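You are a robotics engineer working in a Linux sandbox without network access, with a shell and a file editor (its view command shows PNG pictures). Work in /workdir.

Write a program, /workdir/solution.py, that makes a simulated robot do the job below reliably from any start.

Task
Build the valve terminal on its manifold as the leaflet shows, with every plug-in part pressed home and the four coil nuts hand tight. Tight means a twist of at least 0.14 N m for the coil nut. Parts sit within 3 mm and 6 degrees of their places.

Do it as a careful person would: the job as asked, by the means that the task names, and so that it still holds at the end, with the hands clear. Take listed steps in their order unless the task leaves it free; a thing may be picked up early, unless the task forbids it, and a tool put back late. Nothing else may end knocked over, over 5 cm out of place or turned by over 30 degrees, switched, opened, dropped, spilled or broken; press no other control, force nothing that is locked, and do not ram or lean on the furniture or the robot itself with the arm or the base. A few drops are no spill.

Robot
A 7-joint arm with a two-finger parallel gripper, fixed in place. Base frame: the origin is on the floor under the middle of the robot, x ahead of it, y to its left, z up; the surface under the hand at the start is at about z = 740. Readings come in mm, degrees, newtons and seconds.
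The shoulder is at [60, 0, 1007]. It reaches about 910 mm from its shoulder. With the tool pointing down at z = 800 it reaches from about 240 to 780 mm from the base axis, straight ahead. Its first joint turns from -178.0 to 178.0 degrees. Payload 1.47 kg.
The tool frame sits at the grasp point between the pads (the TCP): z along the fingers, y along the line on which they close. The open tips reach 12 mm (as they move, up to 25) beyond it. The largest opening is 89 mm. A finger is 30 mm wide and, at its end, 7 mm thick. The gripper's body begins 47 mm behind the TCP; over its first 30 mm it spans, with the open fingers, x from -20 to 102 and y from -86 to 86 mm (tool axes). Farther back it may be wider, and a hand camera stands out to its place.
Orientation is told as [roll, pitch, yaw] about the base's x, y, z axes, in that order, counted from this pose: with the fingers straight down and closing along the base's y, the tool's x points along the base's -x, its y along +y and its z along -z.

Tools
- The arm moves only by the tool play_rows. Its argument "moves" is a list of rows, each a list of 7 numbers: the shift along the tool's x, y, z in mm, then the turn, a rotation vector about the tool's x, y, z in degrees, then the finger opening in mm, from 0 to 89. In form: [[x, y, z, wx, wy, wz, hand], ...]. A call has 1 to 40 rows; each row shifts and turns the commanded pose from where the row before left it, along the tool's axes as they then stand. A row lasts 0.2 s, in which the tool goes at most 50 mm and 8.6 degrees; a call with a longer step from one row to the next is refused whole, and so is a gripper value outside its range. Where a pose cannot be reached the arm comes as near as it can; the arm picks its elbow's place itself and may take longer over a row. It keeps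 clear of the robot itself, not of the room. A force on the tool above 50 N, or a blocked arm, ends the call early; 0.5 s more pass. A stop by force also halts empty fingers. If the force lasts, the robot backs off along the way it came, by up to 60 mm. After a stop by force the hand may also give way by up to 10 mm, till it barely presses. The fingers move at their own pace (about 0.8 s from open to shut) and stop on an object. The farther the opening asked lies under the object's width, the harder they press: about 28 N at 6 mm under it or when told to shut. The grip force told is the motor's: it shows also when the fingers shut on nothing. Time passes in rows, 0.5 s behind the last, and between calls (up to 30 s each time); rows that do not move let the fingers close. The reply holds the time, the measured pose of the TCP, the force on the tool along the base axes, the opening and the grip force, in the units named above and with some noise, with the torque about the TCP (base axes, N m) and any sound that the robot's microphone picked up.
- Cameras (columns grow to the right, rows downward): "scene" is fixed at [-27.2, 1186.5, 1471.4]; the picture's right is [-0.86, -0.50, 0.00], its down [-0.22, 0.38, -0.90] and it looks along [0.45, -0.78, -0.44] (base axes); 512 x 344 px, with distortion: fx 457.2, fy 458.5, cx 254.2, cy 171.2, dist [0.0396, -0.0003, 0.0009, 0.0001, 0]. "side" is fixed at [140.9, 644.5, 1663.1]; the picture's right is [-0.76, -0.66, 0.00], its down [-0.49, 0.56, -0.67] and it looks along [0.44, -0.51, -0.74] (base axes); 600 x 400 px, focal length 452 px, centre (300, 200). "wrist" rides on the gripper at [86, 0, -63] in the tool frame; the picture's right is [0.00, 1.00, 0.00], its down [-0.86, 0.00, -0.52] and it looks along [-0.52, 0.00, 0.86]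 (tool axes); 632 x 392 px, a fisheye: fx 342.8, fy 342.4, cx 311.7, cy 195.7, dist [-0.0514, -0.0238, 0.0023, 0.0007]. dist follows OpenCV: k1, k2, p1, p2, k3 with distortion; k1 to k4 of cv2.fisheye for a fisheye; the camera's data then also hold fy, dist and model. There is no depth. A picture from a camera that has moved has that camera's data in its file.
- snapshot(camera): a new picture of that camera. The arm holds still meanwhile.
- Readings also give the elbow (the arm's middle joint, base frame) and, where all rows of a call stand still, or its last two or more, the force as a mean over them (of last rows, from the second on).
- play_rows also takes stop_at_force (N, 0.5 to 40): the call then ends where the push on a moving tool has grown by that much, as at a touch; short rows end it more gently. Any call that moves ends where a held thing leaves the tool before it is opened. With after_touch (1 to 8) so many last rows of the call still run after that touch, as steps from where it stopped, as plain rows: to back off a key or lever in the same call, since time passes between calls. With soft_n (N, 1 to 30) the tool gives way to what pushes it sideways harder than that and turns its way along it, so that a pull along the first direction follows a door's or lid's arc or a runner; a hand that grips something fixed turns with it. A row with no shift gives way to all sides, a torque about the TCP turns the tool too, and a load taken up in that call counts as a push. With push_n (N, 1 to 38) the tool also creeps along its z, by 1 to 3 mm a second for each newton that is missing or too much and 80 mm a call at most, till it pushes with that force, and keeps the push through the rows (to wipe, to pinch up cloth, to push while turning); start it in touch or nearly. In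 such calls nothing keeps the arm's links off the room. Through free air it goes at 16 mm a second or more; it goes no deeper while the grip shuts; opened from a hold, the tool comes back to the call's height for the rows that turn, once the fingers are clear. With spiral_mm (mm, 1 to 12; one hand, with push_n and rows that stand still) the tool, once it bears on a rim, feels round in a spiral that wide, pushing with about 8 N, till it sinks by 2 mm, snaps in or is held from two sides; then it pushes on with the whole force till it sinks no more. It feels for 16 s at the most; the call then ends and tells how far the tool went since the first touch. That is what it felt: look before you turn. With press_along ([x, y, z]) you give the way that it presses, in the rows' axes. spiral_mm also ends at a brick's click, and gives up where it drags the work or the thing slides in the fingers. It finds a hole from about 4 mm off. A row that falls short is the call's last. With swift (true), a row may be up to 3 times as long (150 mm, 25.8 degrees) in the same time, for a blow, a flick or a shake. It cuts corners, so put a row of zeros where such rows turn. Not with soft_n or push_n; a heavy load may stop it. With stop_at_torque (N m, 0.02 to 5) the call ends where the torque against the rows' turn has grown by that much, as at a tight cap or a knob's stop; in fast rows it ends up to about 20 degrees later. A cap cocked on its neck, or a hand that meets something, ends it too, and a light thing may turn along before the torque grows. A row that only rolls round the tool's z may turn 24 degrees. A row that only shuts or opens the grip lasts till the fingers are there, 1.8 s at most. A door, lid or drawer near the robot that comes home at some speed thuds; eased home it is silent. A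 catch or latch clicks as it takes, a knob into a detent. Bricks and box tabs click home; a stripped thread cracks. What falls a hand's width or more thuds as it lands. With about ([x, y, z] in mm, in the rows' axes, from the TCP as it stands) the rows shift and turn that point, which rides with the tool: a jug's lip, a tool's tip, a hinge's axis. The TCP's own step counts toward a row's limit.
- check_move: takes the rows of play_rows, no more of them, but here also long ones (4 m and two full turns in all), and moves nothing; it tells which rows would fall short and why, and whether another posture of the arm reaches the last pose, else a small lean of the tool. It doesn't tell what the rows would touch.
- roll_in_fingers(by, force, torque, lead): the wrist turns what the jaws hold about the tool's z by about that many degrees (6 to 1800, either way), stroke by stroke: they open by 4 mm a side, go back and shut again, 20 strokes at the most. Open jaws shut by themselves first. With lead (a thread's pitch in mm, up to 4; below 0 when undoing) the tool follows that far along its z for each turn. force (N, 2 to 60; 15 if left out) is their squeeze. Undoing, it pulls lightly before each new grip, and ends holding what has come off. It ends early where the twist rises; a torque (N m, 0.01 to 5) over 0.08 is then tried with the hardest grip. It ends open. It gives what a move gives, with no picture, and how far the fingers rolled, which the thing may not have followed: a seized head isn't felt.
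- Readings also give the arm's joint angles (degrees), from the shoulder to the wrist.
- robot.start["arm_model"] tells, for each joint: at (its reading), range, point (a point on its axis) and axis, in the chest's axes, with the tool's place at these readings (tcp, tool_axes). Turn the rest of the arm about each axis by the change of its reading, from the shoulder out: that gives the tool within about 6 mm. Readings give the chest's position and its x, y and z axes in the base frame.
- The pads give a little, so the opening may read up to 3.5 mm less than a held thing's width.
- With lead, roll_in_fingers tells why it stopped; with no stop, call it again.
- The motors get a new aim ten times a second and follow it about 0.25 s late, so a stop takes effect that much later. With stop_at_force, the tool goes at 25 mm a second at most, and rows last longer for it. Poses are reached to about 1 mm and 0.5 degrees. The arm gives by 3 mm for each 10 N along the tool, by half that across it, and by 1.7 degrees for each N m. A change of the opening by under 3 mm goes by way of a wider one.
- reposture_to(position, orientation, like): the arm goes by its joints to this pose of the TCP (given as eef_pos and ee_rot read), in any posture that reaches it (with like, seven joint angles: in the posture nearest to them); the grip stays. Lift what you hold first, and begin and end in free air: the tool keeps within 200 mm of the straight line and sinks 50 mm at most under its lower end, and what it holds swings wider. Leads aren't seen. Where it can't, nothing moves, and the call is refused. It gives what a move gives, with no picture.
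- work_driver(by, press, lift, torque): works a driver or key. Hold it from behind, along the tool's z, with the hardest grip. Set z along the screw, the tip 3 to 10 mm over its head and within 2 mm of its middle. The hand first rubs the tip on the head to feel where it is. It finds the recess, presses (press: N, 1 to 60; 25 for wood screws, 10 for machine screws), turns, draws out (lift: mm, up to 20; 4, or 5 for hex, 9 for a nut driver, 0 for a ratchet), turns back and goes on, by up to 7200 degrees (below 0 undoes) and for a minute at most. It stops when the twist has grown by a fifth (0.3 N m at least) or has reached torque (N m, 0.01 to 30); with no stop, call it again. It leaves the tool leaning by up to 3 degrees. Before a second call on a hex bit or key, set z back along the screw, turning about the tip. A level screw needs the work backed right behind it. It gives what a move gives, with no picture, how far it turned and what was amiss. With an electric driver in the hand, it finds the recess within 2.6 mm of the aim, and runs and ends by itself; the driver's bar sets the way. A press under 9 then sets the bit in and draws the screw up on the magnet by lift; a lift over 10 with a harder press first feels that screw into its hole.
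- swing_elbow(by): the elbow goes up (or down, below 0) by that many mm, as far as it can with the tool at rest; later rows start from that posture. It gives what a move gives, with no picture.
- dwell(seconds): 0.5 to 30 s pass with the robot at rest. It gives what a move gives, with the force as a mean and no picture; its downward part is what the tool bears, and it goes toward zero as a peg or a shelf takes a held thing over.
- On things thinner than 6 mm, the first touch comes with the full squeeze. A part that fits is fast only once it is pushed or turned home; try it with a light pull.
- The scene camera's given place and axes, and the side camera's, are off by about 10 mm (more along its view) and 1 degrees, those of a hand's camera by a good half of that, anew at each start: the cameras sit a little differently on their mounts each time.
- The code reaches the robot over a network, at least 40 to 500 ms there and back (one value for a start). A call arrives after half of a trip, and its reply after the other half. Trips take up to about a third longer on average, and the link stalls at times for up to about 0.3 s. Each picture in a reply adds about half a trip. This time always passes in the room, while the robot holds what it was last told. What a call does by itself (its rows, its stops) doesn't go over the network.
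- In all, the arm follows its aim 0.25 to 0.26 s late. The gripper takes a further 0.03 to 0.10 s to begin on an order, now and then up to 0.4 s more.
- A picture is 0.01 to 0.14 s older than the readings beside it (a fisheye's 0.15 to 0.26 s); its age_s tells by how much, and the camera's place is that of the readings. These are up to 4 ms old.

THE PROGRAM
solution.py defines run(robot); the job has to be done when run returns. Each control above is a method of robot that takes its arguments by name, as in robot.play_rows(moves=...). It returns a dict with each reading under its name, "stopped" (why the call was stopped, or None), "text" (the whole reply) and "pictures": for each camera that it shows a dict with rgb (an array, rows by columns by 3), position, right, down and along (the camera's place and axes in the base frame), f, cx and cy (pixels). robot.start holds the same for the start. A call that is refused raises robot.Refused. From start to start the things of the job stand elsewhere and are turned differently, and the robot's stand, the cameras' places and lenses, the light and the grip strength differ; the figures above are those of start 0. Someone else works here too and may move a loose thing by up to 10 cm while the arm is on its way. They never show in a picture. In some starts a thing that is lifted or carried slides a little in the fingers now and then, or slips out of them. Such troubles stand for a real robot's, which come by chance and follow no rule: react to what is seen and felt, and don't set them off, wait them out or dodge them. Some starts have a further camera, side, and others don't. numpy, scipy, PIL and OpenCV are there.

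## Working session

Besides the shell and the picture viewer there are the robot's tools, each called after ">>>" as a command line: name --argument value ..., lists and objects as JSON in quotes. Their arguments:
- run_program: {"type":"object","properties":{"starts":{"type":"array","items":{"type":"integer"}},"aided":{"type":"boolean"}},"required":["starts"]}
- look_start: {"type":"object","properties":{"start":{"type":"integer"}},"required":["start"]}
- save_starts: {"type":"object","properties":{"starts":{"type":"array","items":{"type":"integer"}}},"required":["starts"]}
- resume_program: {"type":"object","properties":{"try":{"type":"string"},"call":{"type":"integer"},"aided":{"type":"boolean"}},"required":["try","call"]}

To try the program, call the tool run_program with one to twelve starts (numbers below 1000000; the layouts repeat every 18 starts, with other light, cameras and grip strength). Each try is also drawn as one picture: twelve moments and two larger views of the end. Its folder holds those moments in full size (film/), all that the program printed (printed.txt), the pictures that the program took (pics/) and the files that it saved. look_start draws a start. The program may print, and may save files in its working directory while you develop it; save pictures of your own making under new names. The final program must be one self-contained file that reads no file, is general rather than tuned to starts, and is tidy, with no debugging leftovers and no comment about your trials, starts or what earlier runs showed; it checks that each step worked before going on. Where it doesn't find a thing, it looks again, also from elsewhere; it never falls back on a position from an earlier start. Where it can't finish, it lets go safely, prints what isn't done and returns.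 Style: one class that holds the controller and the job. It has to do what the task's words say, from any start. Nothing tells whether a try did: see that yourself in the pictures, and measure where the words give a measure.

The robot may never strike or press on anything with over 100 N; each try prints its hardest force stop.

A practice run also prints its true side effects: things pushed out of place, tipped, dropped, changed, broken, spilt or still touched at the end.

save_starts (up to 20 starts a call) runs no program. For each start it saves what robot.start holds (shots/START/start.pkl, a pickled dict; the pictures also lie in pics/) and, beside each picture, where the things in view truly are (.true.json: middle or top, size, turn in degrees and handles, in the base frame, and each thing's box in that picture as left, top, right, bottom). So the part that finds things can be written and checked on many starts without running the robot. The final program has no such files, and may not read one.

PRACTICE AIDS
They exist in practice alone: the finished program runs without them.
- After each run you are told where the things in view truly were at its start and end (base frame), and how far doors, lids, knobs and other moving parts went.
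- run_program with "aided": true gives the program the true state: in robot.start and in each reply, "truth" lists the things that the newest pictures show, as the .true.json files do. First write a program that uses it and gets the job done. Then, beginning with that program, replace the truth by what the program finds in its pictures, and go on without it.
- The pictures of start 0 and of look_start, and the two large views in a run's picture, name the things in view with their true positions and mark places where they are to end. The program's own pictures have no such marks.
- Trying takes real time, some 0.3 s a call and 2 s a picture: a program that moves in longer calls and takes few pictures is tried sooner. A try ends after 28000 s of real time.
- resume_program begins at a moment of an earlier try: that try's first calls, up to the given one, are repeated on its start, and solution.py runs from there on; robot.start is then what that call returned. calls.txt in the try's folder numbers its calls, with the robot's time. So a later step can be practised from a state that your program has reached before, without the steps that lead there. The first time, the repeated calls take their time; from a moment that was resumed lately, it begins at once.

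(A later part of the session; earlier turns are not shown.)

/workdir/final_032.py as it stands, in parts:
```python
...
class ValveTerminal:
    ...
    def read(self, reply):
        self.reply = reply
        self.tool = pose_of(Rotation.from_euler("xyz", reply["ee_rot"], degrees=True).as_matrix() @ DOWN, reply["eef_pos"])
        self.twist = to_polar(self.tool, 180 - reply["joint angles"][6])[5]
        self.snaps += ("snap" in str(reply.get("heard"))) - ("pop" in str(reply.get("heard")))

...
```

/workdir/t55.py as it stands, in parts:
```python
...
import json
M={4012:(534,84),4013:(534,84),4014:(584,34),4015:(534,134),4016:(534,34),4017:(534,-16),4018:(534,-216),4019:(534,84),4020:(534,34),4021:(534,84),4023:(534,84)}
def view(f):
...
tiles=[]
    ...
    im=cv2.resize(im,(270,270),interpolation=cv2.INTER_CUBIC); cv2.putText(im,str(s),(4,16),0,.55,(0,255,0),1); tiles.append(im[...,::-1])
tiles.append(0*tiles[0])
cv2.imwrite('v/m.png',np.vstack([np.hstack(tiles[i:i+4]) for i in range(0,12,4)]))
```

>>> run_program --starts '[4012,4013,4014,4015,4016,4017,4018,4019,4020,4021,4022,4023]'

```text
start 4012: the program ran to its end; ended at 1502 s after 788 calls; force stops 0; side effects: none; picture: runs/032_start4012/film.png
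truly, at the start (base frame, mm): solenoid coil middle [780.0, -179.0, 753.0], turned 105.0 degrees; solenoid coil middle [609.0, -457.0, 753.0], turned -65.0 degrees; solenoid coil middle [378.0, 34.0, 753.0], turned 70.0 degrees; solenoid coil middle [629.0, -51.0, 753.0], turned 138.0 degrees; air valve middle [291.0, 292.0, 768.0], turned 57.0 degrees; coil nut middle [454.0, 4.0, 746.0], turned -146.0 degrees; air valve middle [543.0, 594.0, 768.0], turned -37.0 degrees; coil nut middle [496.0, -201.0, 750.0], turned 66.0 degrees; air valve middle [626.0, 223.0, 768.0], turned -138.0 degrees; coil nut middle [409.0, -356.0, 746.0], turned 44.0 degrees; air valve middle [509.0, 462.0, 772.0], turned 179.0 degrees; coil nut middle [550.0, -332.0, 750.0], turned -38.0 degrees; blanking plate middle [639.0, 117.0, 750.0], turned 169.0 degrees; bus module middle [621.0, 470.0, 770.0], turned 20.0 degrees; silencer middle [695.0, 168.0, 764.0], turned -137.0 degrees; silencer middle [716.0, -28.0, 764.0], turned -23.0 degrees
truly, at the end (base frame, mm): solenoid coil middle [553.0, -8.0, 809.0], turned -91.0 degrees; solenoid coil middle [553.0, 37.0, 809.0], turned -91.0 degrees; solenoid coil middle [553.0, 130.0, 809.0], turned -91.0 degrees; solenoid coil middle [553.0, 175.0, 809.0], turned -91.0 degrees; air valve middle [534.0, 176.0, 802.0], turned -91.0 degrees; coil nut middle [549.0, -8.0, 828.0], turned 26.0 degrees; air valve middle [534.0, 130.0, 802.0], turned -91.0 degrees; coil nut middle [549.0, 38.0, 828.0], turned 39.0 degrees; air valve middle [534.0, 38.0, 802.0], turned -91.0 degrees; coil nut middle [549.0, 130.0, 828.0], turned -64.0 degrees; air valve middle [534.0, -8.0, 802.0], turned -90.0 degrees; coil nut middle [549.0, 176.0, 828.0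], turned 53.0 degrees; blanking plate middle [534.0, 84.0, 784.0], turned -90.0 degrees; bus module middle [534.0, 225.0, 800.0], turned -90.0 degrees; silencer middle [556.0, -51.0, 786.0], turned -109.0 degrees; silencer middle [512.0, -51.0, 786.0], turned 61.0 degrees
blanking plate: the fingers did not close on it

start 4013: the program ran to its end; ended at 1534 s after 778 calls; force stops 0; side effects: none; picture: runs/032_start4013/film.png
truly, at the start (base frame, mm): solenoid coil middle [611.0, -213.0, 757.0], turned -158.0 degrees; solenoid coil middle [708.0, 21.0, 753.0], turned 35.0 degrees; solenoid coil middle [821.0, -313.0, 753.0], turned 165.0 degrees; solenoid coil middle [515.0, -361.0, 757.0], turned -113.0 degrees; air valve middle [554.0, 386.0, 772.0], turned -61.0 degrees; coil nut middle [367.0, -124.0, 746.0], turned 59.0 degrees; air valve middle [355.0, 492.0, 768.0], turned 142.0 degrees; coil nut middle [655.0, 20.0, 746.0], turned -21.0 degrees; air valve middle [605.0, 559.0, 768.0], turned 175.0 degrees; coil nut middle [423.0, -276.0, 746.0], turned 58.0 degrees; air valve middle [619.0, 208.0, 768.0], turned -16.0 degrees; coil nut middle [515.0, -256.0, 750.0], turned 167.0 degrees; blanking plate middle [645.0, 103.0, 750.0], turned -86.0 degrees; bus module middle [800.0, 359.0, 766.0], turned -148.0 degrees; silencer middle [484.0, 37.0, 770.0], turned 129.0 degrees; silencer middle [795.0, -226.0, 764.0], turned 61.0 degrees
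truly, at the end (base frame, mm): solenoid coil middle [553.0, 38.0, 809.0], turned -92.0 degrees; solenoid coil middle [553.0, 130.0, 809.0], turned -91.0 degrees; solenoid coil middle [554.0, -8.0, 809.0], turned -89.0 degrees; solenoid coil middle [553.0, 176.0, 809.0], turned -91.0 degrees; air valve middle [534.0, 176.0, 802.0], turned -90.0 degrees; coil nut middle [549.0, -8.0, 828.0], turned 79.0 degrees; air valve middle [534.0, 130.0, 802.0], turned -91.0 degrees; coil nut middle [549.0, 176.0, 828.0], turned -92.0 degrees; air valve middle [534.0, 38.0, 802.0], turned -91.0 degrees; coil nut middle [549.0, 38.0, 828.0], turned 104.0 degrees; air valve middle [534.0, -8.0, 802.0], turned -89.0 degrees; coil nut middle [549.0, 130.0, 828.0], turned -119.0 degrees; blanking plate middle [534.0, 84.0, 784.0], turned -90.0 degrees; bus module middle [534.0, 225.0, 800.0], turned -90.0 degrees; silencer middle [556.0, -51.0, 786.0], turned -169.0 degrees; silencer middle [512.0, -51.0, 786.0], turned 116.0 degrees

start 4014: the program ran to its end; ended at 1696 s after 989 calls; force stops 0; side effects: none; picture: runs/032_start4014/film.png
truly, at the start (base frame, mm): solenoid coil middle [681.0, -116.0, 753.0], turned 56.0 degrees; solenoid coil middle [690.0, -33.0, 753.0], turned -153.0 degrees; solenoid coil middle [832.0, -390.0, 753.0], turned 35.0 degrees; solenoid coil middle [835.0, -301.0, 753.0], turned -18.0 degrees; air valve middle [700.0, 132.0, 768.0], turned 35.0 degrees; coil nut middle [751.0, -84.0, 746.0], turned 15.0 degrees; air valve middle [670.0, 287.0, 772.0], turned 161.0 degrees; coil nut middle [683.0, 61.0, 746.0], turned 144.0 degrees; air valve middle [364.0, 317.0, 768.0], turned 44.0 degrees; coil nut middle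 [627.0, -278.0, 750.0], turned -140.0 degrees; air valve middle [689.0, 527.0, 768.0], turned 50.0 degrees; coil nut middle [448.0, -45.0, 746.0], turned 13.0 degrees; blanking plate middle [478.0, 27.0, 750.0], turned 90.0 degrees; bus module middle [658.0, 210.0, 769.0], turned 117.0 degrees; silencer middle [533.0, -101.0, 770.0], turned -104.0 degrees; silencer middle [469.0, -265.0, 764.0], turned 42.0 degrees
truly, at the end (base frame, mm): solenoid coil middle [604.0, 80.0, 809.0], turned -90.0 degrees; solenoid coil middle [603.0, 125.0, 809.0], turned -91.0 degrees; solenoid coil middle [603.0, -58.0, 809.0], turned -91.0 degrees; solenoid coil middle [604.0, -13.0, 809.0], turned -91.0 degrees; air valve middle [584.0, 126.0, 802.0], turned -91.0 degrees; coil nut middle [599.0, -12.0, 828.0], turned 137.0 degrees; air valve middle [584.0, 80.0, 802.0], turned -90.0 degrees; coil nut middle [599.0, -59.0, 828.0], turned -95.0 degrees; air valve middle [584.0, -12.0, 802.0], turned -91.0 degrees; coil nut middle [599.0, 80.0, 828.0], turned -74.0 degrees; air valve middle [584.0, -58.0, 802.0], turned -91.0 degrees; coil nut middle [599.0, 126.0, 828.0], turned -128.0 degrees; blanking plate middle [584.0, 34.0, 784.0], turned -90.0 degrees; bus module middle [584.0, 175.0, 800.0], turned -90.0 degrees; silencer middle [562.0, -101.0, 786.0], turned 162.0 degrees; silencer middle [606.0, -101.0, 786.0], turned 68.0 degrees
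bus module: it slipped out of the fingers
nut: it slipped out of the fingers

start 4015: the program ran to its end; ended at 1443 s after 752 calls; force stops 0; side effects: none; picture: runs/032_start4015/film.png
truly, at the start (base frame, mm): solenoid coil middle [673.0, 138.0, 753.0], turned 110.0 degrees; solenoid coil middle [637.0, 12.0, 753.0], turned -83.0 degrees; solenoid coil middle [678.0, -35.0, 753.0], turned -110.0 degrees; solenoid coil middle [494.0, -306.0, 757.0], turned -106.0 degrees; air valve middle [566.0, 403.0, 772.0], turned 49.0 degrees; coil nut middle [432.0, -97.0, 746.0], turned 103.0 degrees; air valve middle [632.0, 216.0, 768.0], turned -94.0 degrees; coil nut middle [596.0, -200.0, 750.0], turned -162.0 degrees; air valve middle [796.0, 387.0, 768.0], turned 171.0 degrees; coil nut middle [492.0, -386.0, 746.0], turned 133.0 degrees; air valve middle [693.0, 270.0, 768.0], turned -87.0 degrees; coil nut middle [417.0, -173.0, 746.0], turned -26.0 degrees; blanking plate middle [504.0, 401.0, 754.0], turned 14.0 degrees; bus module middle [474.0, 639.0, 766.0], turned 73.0 degrees; silencer middle [447.0, -153.0, 748.0], turned 59.0 degrees; silencer middle [800.0, -261.0, 764.0], turned -9.0 degrees
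truly, at the end (base frame, mm): solenoid coil middle [554.0, 41.0, 809.0], turned -91.0 degrees; solenoid coil middle [553.0, 179.0, 809.0], turned -91.0 degrees; solenoid coil middle [554.0, 225.0, 809.0], turned -91.0 degrees; solenoid coil middle [553.0, 88.0, 809.0], turned -89.0 degrees; air valve middle [534.0, 226.0, 802.0], turned -91.0 degrees; coil nut middle [549.0, 88.0, 828.0], turned -53.0 degrees; air valve middle [534.0, 180.0, 802.0], turned -91.0 degrees; coil nut middle [549.0, 226.0, 828.0], turned 114.0 degrees; air valve middle [534.0, 88.0, 802.0], turned -89.0 degrees; coil nut middle [549.0, 180.0, 828.0], turned 25.0 degrees; air valve middle [534.0, 42.0, 802.0], turned -91.0 degrees; coil nut middle [549.0, 41.0, 828.0], turned 62.0 degrees; blanking plate middle [534.0, 134.0, 784.0], turned -90.0 degrees; bus module middle [534.0, 275.0, 800.0], turned -90.0 degrees; silencer middle [512.0, -1.0, 786.0], turned -11.0 degrees; silencer middle [556.0, -1.0, 786.0], turned 69.0 degrees
coil: it slipped out of the fingers

start 4016: the program ran to its end; ended at 1437 s after 753 calls; force stops 0; side effects: none; picture: runs/032_start4016/film.png
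truly, at the start (base frame, mm): solenoid coil middle [334.0, -148.0, 753.0], turned 160.0 degrees; solenoid coil middle [409.0, -195.0, 753.0], turned 125.0 degrees; solenoid coil middle [512.0, -283.0, 757.0], turned 138.0 degrees; solenoid coil middle [783.0, -313.0, 753.0], turned -25.0 degrees; air valve middle [375.0, 182.0, 768.0], turned 132.0 degrees; coil nut middle [492.0, -341.0, 750.0], turned 174.0 degrees; air valve middle [655.0, 188.0, 768.0], turned -30.0 degrees; coil nut middle [612.0, -162.0, 746.0], turned 77.0 degrees; air valve middle [800.0, 414.0, 768.0], turned 114.0 degrees; coil nut middle [672.0, 27.0, 746.0], turned 56.0 degrees; air valve middle [476.0, 431.0, 772.0], turned 98.0 degrees; coil nut middle [420.0, -398.0, 746.0], turned -82.0 degrees; blanking plate middle [420.0, 80.0, 750.0], turned 167.0 degrees; bus module middle [785.0, 280.0, 766.0], turned 63.0 degrees; silencer middle [386.0, -350.0, 764.0], turned -6.0 degrees; silencer middle [445.0, 17.0, 764.0], turned -142.0 degrees
truly, at the end (base frame, mm): solenoid coil middle [553.0, -12.0, 809.0], turned -91.0 degrees; solenoid coil middle [553.0, 125.0, 809.0], turned -91.0 degrees; solenoid coil middle [554.0, 79.0, 809.0], turned -92.0 degrees; solenoid coil middle [553.0, -58.0, 809.0], turned -91.0 degrees; air valve middle [534.0, 126.0, 802.0], turned -91.0 degrees; coil nut middle [549.0, -58.0, 828.0], turned -53.0 degrees; air valve middle [534.0, 80.0, 802.0], turned -91.0 degrees; coil nut middle [549.0, 126.0, 828.0], turned 63.0 degrees; air valve middle [534.0, -12.0, 802.0], turned -90.0 degrees; coil nut middle [549.0, 80.0, 828.0], turned 152.0 degrees; air valve middle [534.0, -58.0, 802.0], turned -91.0 degrees; coil nut middle [549.0, -12.0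, 828.0], turned -38.0 degrees; blanking plate middle [534.0, 34.0, 784.0], turned -90.0 degrees; bus module middle [534.0, 175.0, 800.0], turned -90.0 degrees; silencer middle [556.0, -101.0, 786.0], turned 21.0 degrees; silencer middle [512.0, -101.0, 786.0], turned -170.0 degrees

start 4017: the program ran to its end; ended at 1973 s after 956 calls; force stops 0; side effects: none; picture: runs/032_start4017/film.png
truly, at the start (base frame, mm): solenoid coil middle [675.0, -205.0, 753.0], turned 95.0 degrees; solenoid coil middle [604.0, -566.0, 753.0], turned 178.0 degrees; solenoid coil middle [417.0, -438.0, 753.0], turned -127.0 degrees; solenoid coil middle [328.0, -173.0, 753.0], turned 101.0 degrees; air valve middle [680.0, -98.0, 768.0], turned -30.0 degrees; coil nut middle [378.0, -37.0, 746.0], turned -35.0 degrees; air valve middle [727.0, 209.0, 768.0], turned -2.0 degrees; coil nut middle [742.0, -457.0, 746.0], turned 152.0 degrees; air valve middle [751.0, 397.0, 768.0], turned -135.0 degrees; coil nut middle [417.0, -553.0, 746.0], turned 28.0 degrees; air valve middle [482.0, 143.0, 774.0], turned -26.0 degrees; coil nut middle [722.0, -303.0, 746.0], turned -61.0 degrees; blanking plate middle [434.0, 353.0, 754.0], turned -158.0 degrees; bus module middle [646.0, 150.0, 766.0], turned -129.0 degrees; silencer middle [478.0, -317.0, 768.0], turned -152.0 degrees; silencer middle [495.0, -481.0, 768.0], turned -85.0 degrees
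truly, at the end (base frame, mm): solenoid coil middle [553.0, 29.0, 809.0], turned -91.0 degrees; solenoid coil middle [553.0, -108.0, 809.0], turned -91.0 degrees; solenoid coil middle [553.0, 76.0, 809.0], turned -91.0 degrees; solenoid coil middle [553.0, -62.0, 809.0], turned -91.0 degrees; air valve middle [534.0, 76.0, 802.0], turned -91.0 degrees; coil nut middle [549.0, 30.0, 828.0], turned 155.0 degrees; air valve middle [534.0, 30.0, 802.0], turned -91.0 degrees; coil nut middle [549.0, -108.0, 828.0], turned -41.0 degrees; air valve middle [534.0, -62.0, 802.0], turned -91.0 degrees; coil nut middle [549.0, 76.0, 828.0], turned 80.0 degrees; air valve middle [534.0, -108.0, 802.0], turned -91.0 degrees; coil nut middle [549.0, -62.0, 828.0], turned -104.0 degrees; blanking plate middle [534.0, -16.0, 784.0], turned -90.0 degrees; bus module middle [534.0, 125.0, 800.0], turned -90.0 degrees; silencer middle [512.0, -151.0, 786.0], turned -41.0 degrees; silencer middle [556.0, -151.0, 786.0], turned -75.0 degrees
coil: the fingers did not close on it
coil: it slipped out of the fingers
silencer: it slipped out of the fingers
silencer: the arm does not get there

start 4018: the program ran to its end; ended at 1455 s after 768 calls; force stops 0; side effects: none; picture: runs/032_start4018/film.png
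truly, at the start (base frame, mm): solenoid coil middle [466.0, -289.0, 756.0], turned -9.0 degrees; solenoid coil middle [616.0, -502.0, 757.0], turned 91.0 degrees; solenoid coil middle [685.0, -279.0, 753.0], turned -49.0 degrees; solenoid coil middle [524.0, -495.0, 757.0], turned 80.0 degrees; air valve middle [676.0, -219.0, 768.0], turned 115.0 degrees; coil nut middle [450.0, -747.0, 746.0], turned 48.0 degrees; air valve middle [581.0, 174.0, 772.0], turned -5.0 degrees; coil nut middle [629.0, -380.0, 746.0], turned 1.0 degrees; air valve middle [548.0, 305.0, 768.0], turned -56.0 degrees; coil nut middle [480.0, -343.0, 752.0], turned 112.0 degrees; air valve middle [578.0, 46.0, 772.0], turned 77.0 degrees; coil nut middle [578.0, -636.0, 750.0], turned -63.0 degrees; blanking plate middle [781.0, 51.0, 750.0], turned 140.0 degrees; bus module middle [652.0, -76.0, 766.0], turned 63.0 degrees; silencer middle [631.0, -450.0, 768.0], turned 140.0 degrees; silencer middle [374.0, -429.0, 764.0], turned 142.0 degrees
truly, at the end (base frame, mm): solenoid coil middle [553.0, -308.0, 809.0], turned -90.0 degrees; solenoid coil middle [553.0, -263.0, 809.0], turned -91.0 degrees; solenoid coil middle [553.0, -124.0, 809.0], turned -91.0 degrees; solenoid coil middle [553.0, -170.0, 809.0], turned -91.0 degrees; air valve middle [534.0, -124.0, 802.0], turned -89.0 degrees; coil nut middle [549.0, -308.0, 828.0], turned 17.0 degrees; air valve middle [534.0, -170.0, 802.0], turned -91.0 degrees; coil nut middle [549.0, -124.0, 828.0], turned -85.0 degrees; air valve middle [534.0, -262.0, 802.0], turned -91.0 degrees; coil nut middle [549.0, -170.0, 828.0], turned -127.0 degrees; air valve middle [534.0, -308.0, 802.0], turned -90.0 degrees; coil nut middle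 [549.0, -262.0, 828.0], turned 91.0 degrees; blanking plate middle [534.0, -216.0, 784.0], turned -90.0 degrees; bus module middle [534.0, -75.0, 800.0], turned -90.0 degrees; silencer middle [512.0, -351.0, 786.0], turned -140.0 degrees; silencer middle [556.0, -351.0, 786.0], turned -141.0 degrees
coil: the fingers did not close on it

start 4019: the program ran to its end; ended at 1347 s after 781 calls; force stops 0; side effects: none; picture: runs/032_start4019/film.png
truly, at the start (base frame, mm): solenoid coil middle [612.0, 164.0, 753.0], turned 87.0 degrees; solenoid coil middle [348.0, -234.0, 753.0], turned 130.0 degrees; solenoid coil middle [508.0, -332.0, 757.0], turned -1.0 degrees; solenoid coil middle [818.0, -187.0, 753.0], turned 160.0 degrees; air valve middle [681.0, 136.0, 768.0], turned 47.0 degrees; coil nut middle [408.0, -303.0, 746.0], turned 108.0 degrees; air valve middle [536.0, 369.0, 772.0], turned 10.0 degrees; coil nut middle [626.0, 39.0, 746.0], turned 154.0 degrees; air valve middle [783.0, 375.0, 768.0], turned -117.0 degrees; coil nut middle [555.0, -421.0, 746.0], turned -41.0 degrees; air valve middle [370.0, 294.0, 768.0], turned -20.0 degrees; coil nut middle [511.0, -127.0, 750.0], turned 36.0 degrees; blanking plate middle [645.0, 446.0, 754.0], turned -76.0 degrees; bus module middle [425.0, 390.0, 766.0], turned 144.0 degrees; silencer middle [707.0, -39.0, 764.0], turned -84.0 degrees; silencer middle [681.0, 13.0, 764.0], turned -137.0 degrees
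truly, at the end (base frame, mm): solenoid coil middle [553.0, 37.0, 809.0], turned -90.0 degrees; solenoid coil middle [554.0, 175.0, 809.0], turned -91.0 degrees; solenoid coil middle [553.0, 129.0, 809.0], turned -91.0 degrees; solenoid coil middle [553.0, -9.0, 809.0], turned -91.0 degrees; air valve middle [534.0, 176.0, 802.0], turned -91.0 degrees; coil nut middle [549.0, 130.0, 828.0], turned 8.0 degrees; air valve middle [534.0, 130.0, 802.0], turned -91.0 degrees; coil nut middle [549.0, 176.0, 828.0], turned 116.0 degrees; air valve middle [534.0, 38.0, 802.0], turned -90.0 degrees; coil nut middle [549.0, 38.0, 828.0], turned -148.0 degrees; air valve middle [534.0, -8.0, 802.0], turned -91.0 degrees; coil nut middle [549.0, -8.0, 828.0], turned 11.0 degrees; blanking plate middle [534.0, 84.0, 784.0], turned -90.0 degrees; bus module middle [534.0, 225.0, 800.0], turned -90.0 degrees; silencer middle [512.0, -51.0, 786.0], turned -170.0 degrees; silencer middle [556.0, -51.0, 786.0], turned -52.0 degrees
coil: it slipped out of the fingers

start 4020: the program ran to its end; ended at 1336 s after 793 calls; force stops 0; side effects: none; picture: runs/032_start4020/film.png
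truly, at the start (base frame, mm): solenoid coil middle [625.0, -134.0, 753.0], turned -176.0 degrees; solenoid coil middle [410.0, -178.0, 753.0], turned 42.0 degrees; solenoid coil middle [617.0, -300.0, 757.0], turned 73.0 degrees; solenoid coil middle [783.0, -279.0, 753.0], turned 154.0 degrees; air valve middle [412.0, 144.0, 768.0], turned 153.0 degrees; coil nut middle [319.0, -324.0, 746.0], turned 32.0 degrees; air valve middle [653.0, 44.0, 768.0], turned -138.0 degrees; coil nut middle [694.0, -124.0, 746.0], turned -3.0 degrees; air valve middle [773.0, 407.0, 768.0], turned -98.0 degrees; coil nut middle [373.0, -373.0, 746.0], turned 2.0 degrees; air valve middle [652.0, 134.0, 768.0], turned 25.0 degrees; coil nut middle [508.0, -217.0, 750.0], turned -31.0 degrees; blanking plate middle [385.0, -19.0, 750.0], turned 63.0 degrees; bus module middle [780.0, 331.0, 766.0], turned -135.0 degrees; silencer middle [667.0, -215.0, 768.0], turned 180.0 degrees; silencer middle [391.0, -112.0, 764.0], turned -12.0 degrees
truly, at the end (base frame, mm): solenoid coil middle [553.0, 125.0, 809.0], turned -91.0 degrees; solenoid coil middle [554.0, 80.0, 809.0], turned -91.0 degrees; solenoid coil middle [553.0, -12.0, 809.0], turned -90.0 degrees; solenoid coil middle [554.0, -59.0, 809.0], turned -92.0 degrees; air valve middle [534.0, 126.0, 802.0], turned -91.0 degrees; coil nut middle [549.0, -12.0, 828.0], turned 82.0 degrees; air valve middle [534.0, 80.0, 802.0], turned -91.0 degrees; coil nut middle [549.0, 126.0, 828.0], turned -82.0 degrees; air valve middle [534.0, -12.0, 802.0], turned -90.0 degrees; coil nut middle [549.0, 80.0, 828.0], turned -125.0 degrees; air valve middle [534.0, -58.0, 802.0], turned -91.0 degrees; coil nut middle [549.0,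 -58.0, 828.0], turned -174.0 degrees; blanking plate middle [534.0, 34.0, 784.0], turned -90.0 degrees; bus module middle [534.0, 175.0, 800.0], turned -90.0 degrees; silencer middle [556.0, -101.0, 786.0], turned -146.0 degrees; silencer middle [512.0, -101.0, 786.0], turned -83.0 degrees

start 4021: the program ran to its end; ended at 1436 s after 761 calls; force stops 0; side effects: none; picture: runs/032_start4021/film.png
truly, at the start (base frame, mm): solenoid coil middle [729.0, -196.0, 753.0], turned -166.0 degrees; solenoid coil middle [413.0, -314.0, 753.0], turned -150.0 degrees; solenoid coil middle [498.0, -226.0, 757.0], turned -130.0 degrees; solenoid coil middle [663.0, -126.0, 753.0], turned 45.0 degrees; air valve middle [631.0, 139.0, 768.0], turned -43.0 degrees; coil nut middle [677.0, 10.0, 746.0], turned 59.0 degrees; air valve middle [663.0, 466.0, 772.0], turned 120.0 degrees; coil nut middle [568.0, -237.0, 750.0], turned 121.0 degrees; air valve middle [611.0, 586.0, 768.0], turned 57.0 degrees; coil nut middle [326.0, -230.0, 746.0], turned -3.0 degrees; air valve middle [633.0, 220.0, 768.0], turned -13.0 degrees; coil nut middle [492.0, -365.0, 750.0], turned 170.0 degrees; blanking plate middle [332.0, 188.0, 750.0], turned 88.0 degrees; bus module middle [532.0, 548.0, 766.0], turned -13.0 degrees; silencer middle [821.0, -250.0, 764.0], turned 6.0 degrees; silencer middle [568.0, -167.0, 768.0], turned 179.0 degrees
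truly, at the end (base frame, mm): solenoid coil middle [554.0, -8.0, 809.0], turned -89.0 degrees; solenoid coil middle [553.0, 176.0, 809.0], turned -93.0 degrees; solenoid coil middle [554.0, 129.0, 809.0], turned -91.0 degrees; solenoid coil middle [553.0, 38.0, 809.0], turned -90.0 degrees; air valve middle [534.0, 176.0, 802.0], turned -91.0 degrees; coil nut middle [549.0, 176.0, 828.0], turned 157.0 degrees; air valve middle [534.0, 130.0, 802.0], turned -91.0 degrees; coil nut middle [549.0, 130.0, 828.0], turned -157.0 degrees; air valve middle [534.0, 38.0, 802.0], turned -91.0 degrees; coil nut middle [549.0, 38.0, 828.0], turned 45.0 degrees; air valve middle [534.0, -8.0, 802.0], turned -89.0 degrees; coil nut middle [549.0, -8.0, 828.0], turned -82.0 degrees; blanking plate middle [534.0, 84.0, 784.0], turned -90.0 degrees; bus module middle [534.0, 225.0, 800.0], turned -90.0 degrees; silencer middle [512.0, -51.0, 786.0], turned 52.0 degrees; silencer middle [556.0, -51.0, 786.0], turned -16.0 degrees
bus module: the fingers did not close on it

start 4022: the program ran to its end; ended at 2500 s after 1542 calls; force stops 0; side effects: vt nut on the floor; picture: runs/032_start4022/film.png
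truly, at the start (base frame, mm): solenoid coil middle [439.0, 18.0, 753.0], turned 110.0 degrees; solenoid coil middle [551.0, -447.0, 753.0], turned -161.0 degrees; solenoid coil middle [473.0, -132.0, 756.0], turned 179.0 degrees; solenoid coil middle [671.0, -48.0, 753.0], turned -32.0 degrees; air valve middle [578.0, 384.0, 772.0], turned 58.0 degrees; coil nut middle [385.0, -37.0, 746.0], turned -64.0 degrees; air valve middle [609.0, 597.0, 768.0], turned -55.0 degrees; coil nut middle [389.0, -365.0, 746.0], turned -141.0 degrees; air valve middle [709.0, 73.0, 768.0], turned -69.0 degrees; coil nut middle [693.0, -412.0, 746.0], turned -81.0 degrees; air valve middle [591.0, 469.0, 772.0], turned 33.0 degrees; coil nut middle [621.0, -98.0, 746.0], turned -87.0 degrees; blanking plate middle [619.0, 261.0, 750.0], turned -69.0 degrees; bus module middle [382.0, 384.0, 766.0], turned -93.0 degrees; silencer middle [836.0, -166.0, 764.0], turned -86.0 degrees; silencer middle [672.0, 7.0, 764.0], turned 28.0 degrees
truly, at the end (base frame, mm): solenoid coil middle [554.0, 37.0, 809.0], turned -91.0 degrees; solenoid coil middle [553.0, 175.0, 809.0], turned -91.0 degrees; solenoid coil middle [554.0, -8.0, 809.0], turned -90.0 degrees; solenoid coil middle [553.0, 130.0, 809.0], turned -91.0 degrees; air valve middle [534.0, 176.0, 802.0], turned -91.0 degrees; coil nut middle [549.0, 38.0, 828.0], turned 127.0 degrees; air valve middle [534.0, 130.0, 802.0], turned -91.0 degrees; coil nut middle [549.0, 130.0, 828.0], turned -93.0 degrees; air valve middle [534.0, 38.0, 802.0], turned -91.0 degrees; air valve middle [534.0, -8.0, 802.0], turned -90.0 degrees; coil nut middle [549.0, 176.0, 828.0], turned 54.0 degrees; blanking plate middle [534.0, 84.0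, 784.0], turned -90.0 degrees; bus module middle [534.0, 225.0, 800.0], turned -90.0 degrees; silencer middle [836.0, -166.0, 764.0], turned -86.0 degrees; silencer middle [672.0, 7.0, 764.0], turned 28.0 degrees; pressure gauge middle [702.0, -112.0, 762.0], turned 69.0 degrees
nut: it slipped out of the fingers
nut: it slipped out of the fingers
Stopped, as the nut could not be built in. Not done: nut, silencer, silencer, gauge.

start 4023: the program ran to its end; ended at 1511 s after 817 calls; force stops 0; side effects: none; picture: runs/032_start4023/film.png
truly, at the start (base frame, mm): solenoid coil middle [645.0, -18.0, 753.0], turned -167.0 degrees; solenoid coil middle [788.0, -406.0, 753.0], turned -96.0 degrees; solenoid coil middle [585.0, -490.0, 753.0], turned -157.0 degrees; solenoid coil middle [393.0, -198.0, 753.0], turned -17.0 degrees; air valve middle [406.0, 395.0, 768.0], turned -78.0 degrees; coil nut middle [761.0, -267.0, 746.0], turned -131.0 degrees; air valve middle [816.0, 339.0, 768.0], turned -176.0 degrees; coil nut middle [701.0, -117.0, 746.0], turned -70.0 degrees; air valve middle [774.0, 474.0, 768.0], turned 159.0 degrees; coil nut middle [444.0, -285.0, 746.0], turned -178.0 degrees; air valve middle [420.0, 242.0, 768.0], turned 137.0 degrees; coil nut middle [586.0, -361.0, 750.0], turned -11.0 degrees; blanking plate middle [621.0, 194.0, 750.0], turned 161.0 degrees; bus module middle [460.0, 566.0, 766.0], turned -172.0 degrees; silencer middle [653.0, 33.0, 764.0], turned 100.0 degrees; silencer middle [425.0, -5.0, 764.0], turned 19.0 degrees
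truly, at the end (base frame, mm): solenoid coil middle [553.0, 129.0, 809.0], turned -91.0 degrees; solenoid coil middle [553.0, -9.0, 809.0], turned -91.0 degrees; solenoid coil middle [553.0, 37.0, 809.0], turned -91.0 degrees; solenoid coil middle [553.0, 175.0, 809.0], turned -91.0 degrees; air valve middle [534.0, 176.0, 802.0], turned -91.0 degrees; coil nut middle [549.0, -8.0, 828.0], turned -146.0 degrees; air valve middle [534.0, 130.0, 802.0], turned -90.0 degrees; coil nut middle [549.0, 176.0, 828.0], turned 22.0 degrees; air valve middle [534.0, 38.0, 802.0], turned -91.0 degrees; coil nut middle [549.0, 130.0, 828.0], turned -17.0 degrees; air valve middle [534.0, -8.0, 802.0], turned -91.0 degrees; coil nut middle [549.0, 37.0, 828.0], turned -160.0 degrees; blanking plate middle [534.0, 84.0, 784.0], turned -90.0 degrees; bus module middle [534.0, 225.0, 800.0], turned -90.0 degrees; silencer middle [512.0, -51.0, 786.0], turned 150.0 degrees; silencer middle [556.0, -51.0, 786.0], turned 50.0 degrees
```

```bash
cd /workdir
export OMP_NUM_THREADS=1; python3 - <<'E'
import re
s=open('t54.py').read()
s=re.sub(r"M=\{.*\}","M={4012:(534,84),4013:(534,84),4014:(584,34),4015:(534,134),4016:(534,34),4017:(534,-16),4018:(534,-216),4019:(534,84),4020:(534,34),4021:(534,84),4023:(534,84)}",s).replace('031_','032_').replace("cv2.imwrite","tiles.append(0*tiles[0])\ncv2.imwrite")
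open('t55.py','w').write(s)
E
python3 t55.py
```

```text
4012 cal 0.83 gauge dz 0.2 met 0.14
4013 cal 0.87 gauge dz 0.6 met 0.75
4014 cal 0.84 gauge dz 0.6 met 0.79
4015 cal 0.87 gauge dz 0.5 met 0.79
4016 cal 0.85 gauge dz 0.3 met 0.07
4017 cal 0.81 gauge dz 0.4 met 0.76
4018 cal 0.85 gauge dz 1.0 met 0.85
4019 cal 0.84 gauge dz 0.8 met 0.78
4020 cal 0.83 gauge dz 0.7 met 0.75
4021 cal 0.85 gauge dz 0.4 met 0.69
4023 cal 0.85 gauge dz 0.0 met 0.76
```

View /workdir/v/m.png

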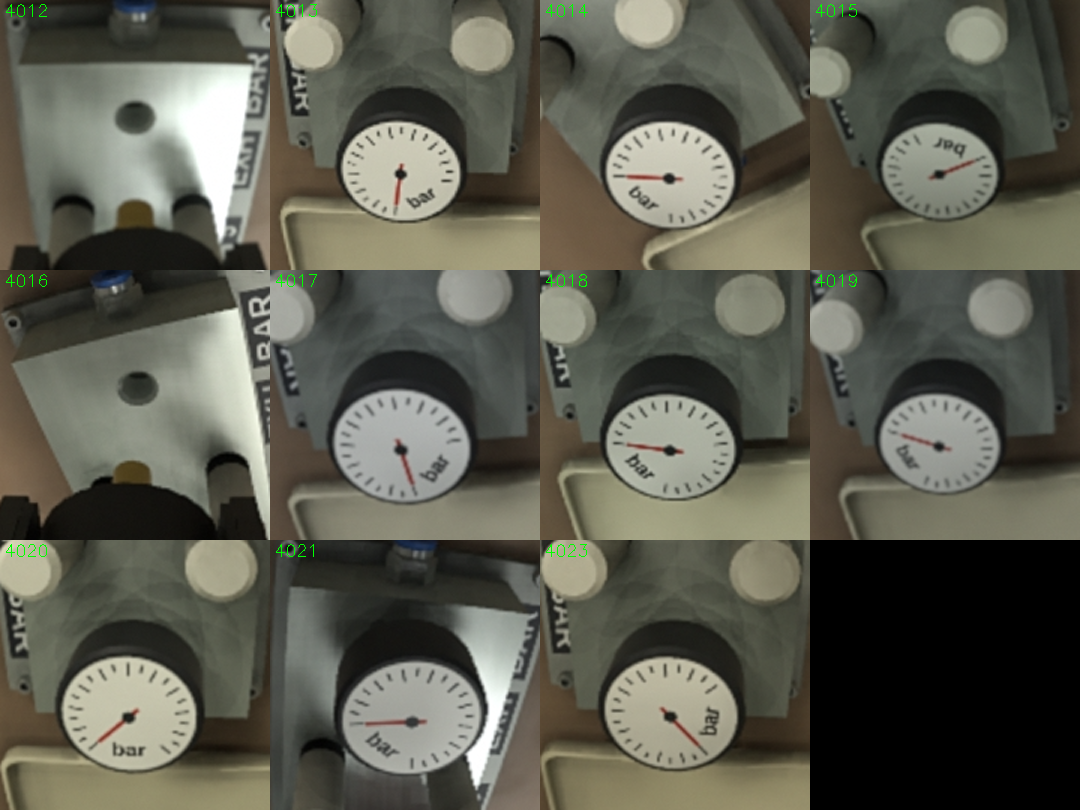

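```bash
cd /workdir && cmp solution.py final_032.py && echo same; cat t55.py; ls runs | tail -14; ls runs/032_start4016 runs/032_start4016/film; ls runs/032_start4016/pics | tail -8
```

```text
same
from od import *
import json
M={4012:(534,84),4013:(534,84),4014:(584,34),4015:(534,134),4016:(534,34),4017:(534,-16),4018:(534,-216),4019:(534,84),4020:(534,34),4021:(534,84),4023:(534,84)}
def view(f):
    d=json.load(open(f)); d['rgb']=cv2.imread(f[:-4]+'png')[...,::-1].copy()
    cam=pose_of(np.c_[d['right'],d['down'],d['along']],d['position']); return make_view(d,cam@inv(CAMERA),89,np.eye(4))
tiles=[]
for s,(x,y) in M.items():
    fs=sorted(glob.glob(f'runs/032_start{s}/pics/*_wrist.json'),key=lambda f:int(f.split('/')[-1].split('_')[0]))
    man=pose_of(place=(x,y,740)); vs=[view(f) for f in fs[2:26]]
    _,_,mount=fit_edges(MANIFOLD,man,vs,[0.01]*6,(25,20,16,12,9,6,4),mount=np.eye(4)); man2,met,mount=fit_edges(MANIFOLD,man,vs,(5,5,5,.01,.01,1),(3,3,2,2),mount=mount)
    g=make_thing(PARTS['gauge'],man2@pose_of(place=STEPS[-1][1]),'gauge'); c=middle_of(g)
    last=[view(f) for f in fs[-4:]]
    for v in last: v.pose=v.told@mount
    v=min([v for v in last if in_sight(v,c[None])[0]],key=lambda v:norm(v.pose[:3,3]-c))
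    p,m,_=fit_edges(g.shape,g.pose,[v],(0.1,0.1,3,0.1,0.1,0.1),(4,3,3)); print(s,'cal',round(met,2),'gauge dz',round(p[2,3]-g.pose[2,3],1),'met',round(m,2))
    u=project(v,c[None])[0].astype(int); im=cv2.copyMakeBorder(v.rgb,90,90,90,90,cv2.BORDER_CONSTANT)[u[1]:u[1]+180,u[0]:u[0]+180]
    im=cv2.resize(im,(270,270),interpolation=cv2.INTER_CUBIC); cv2.putText(im,str(s),(4,16),0,.55,(0,255,0),1); tiles.append(im[...,::-1])
tiles.append(0*tiles[0])
cv2.imwrite('v/m.png',np.vstack([np.hstack(tiles[i:i+4]) for i in range(0,12,4)]))
031_start4010
031_start4011
032_start4012
032_start4013
032_start4014
032_start4015
032_start4016
032_start4017
032_start4018
032_start4019
032_start4020
032_start4021
032_start4022
032_start4023
runs/032_start4016:
calls.txt
film
film.png
pics
printed.txt
solution.py

runs/032_start4016/film:
00_0s.png
01_43s.png
02_97s.png
03_156s.png
04_225s.png
05_312s.png
06_488s.png
07_688s.png
08_850s.png
09_997s.png
10_1238s.png
11_1437s.png
793_wrist.json
793_wrist.png
805_wrist.json
805_wrist.png
808_wrist.json
808_wrist.png
811_wrist.json
811_wrist.png
```

```bash
cd /workdir && export OMP_NUM_THREADS=1 && sed -e 's/fs\[-4:\]/fs[-3:]/' -e 's/^M=.*/M={4012:(534,84),4016:(534,34)}/' t55.py | head -n -2 > t56.py && cat >> t56.py <<'E'
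rows=[]
for s in M:
    fs=sorted(glob.glob(f'runs/032_start{s}/pics/*_wrist.png'),key=lambda f:int(f.split('/')[-1].split('_')[0]))
    rows.append(np.hstack([cv2.resize(cv2.imread(f),(435,270)) for f in fs[-3:]]+[tiles[len(rows)]]))
cv2.imwrite('v/m.png',np.vstack(rows))
E
python3 t56.py; cat runs/032_start4012/printed.txt runs/032_start4016/printed.txt; echo ----; cat runs/032_start4022/printed.txt
```

```text
4012 cal 0.83 gauge dz 0.5 met 0.68
4016 cal 0.85 gauge dz 0.1 met 0.78
blanking plate: the fingers did not close on it
----
nut: it slipped out of the fingers
nut: it slipped out of the fingers
Stopped, as the nut could not be built in. Not done: nut, silencer, silencer, gauge.
```

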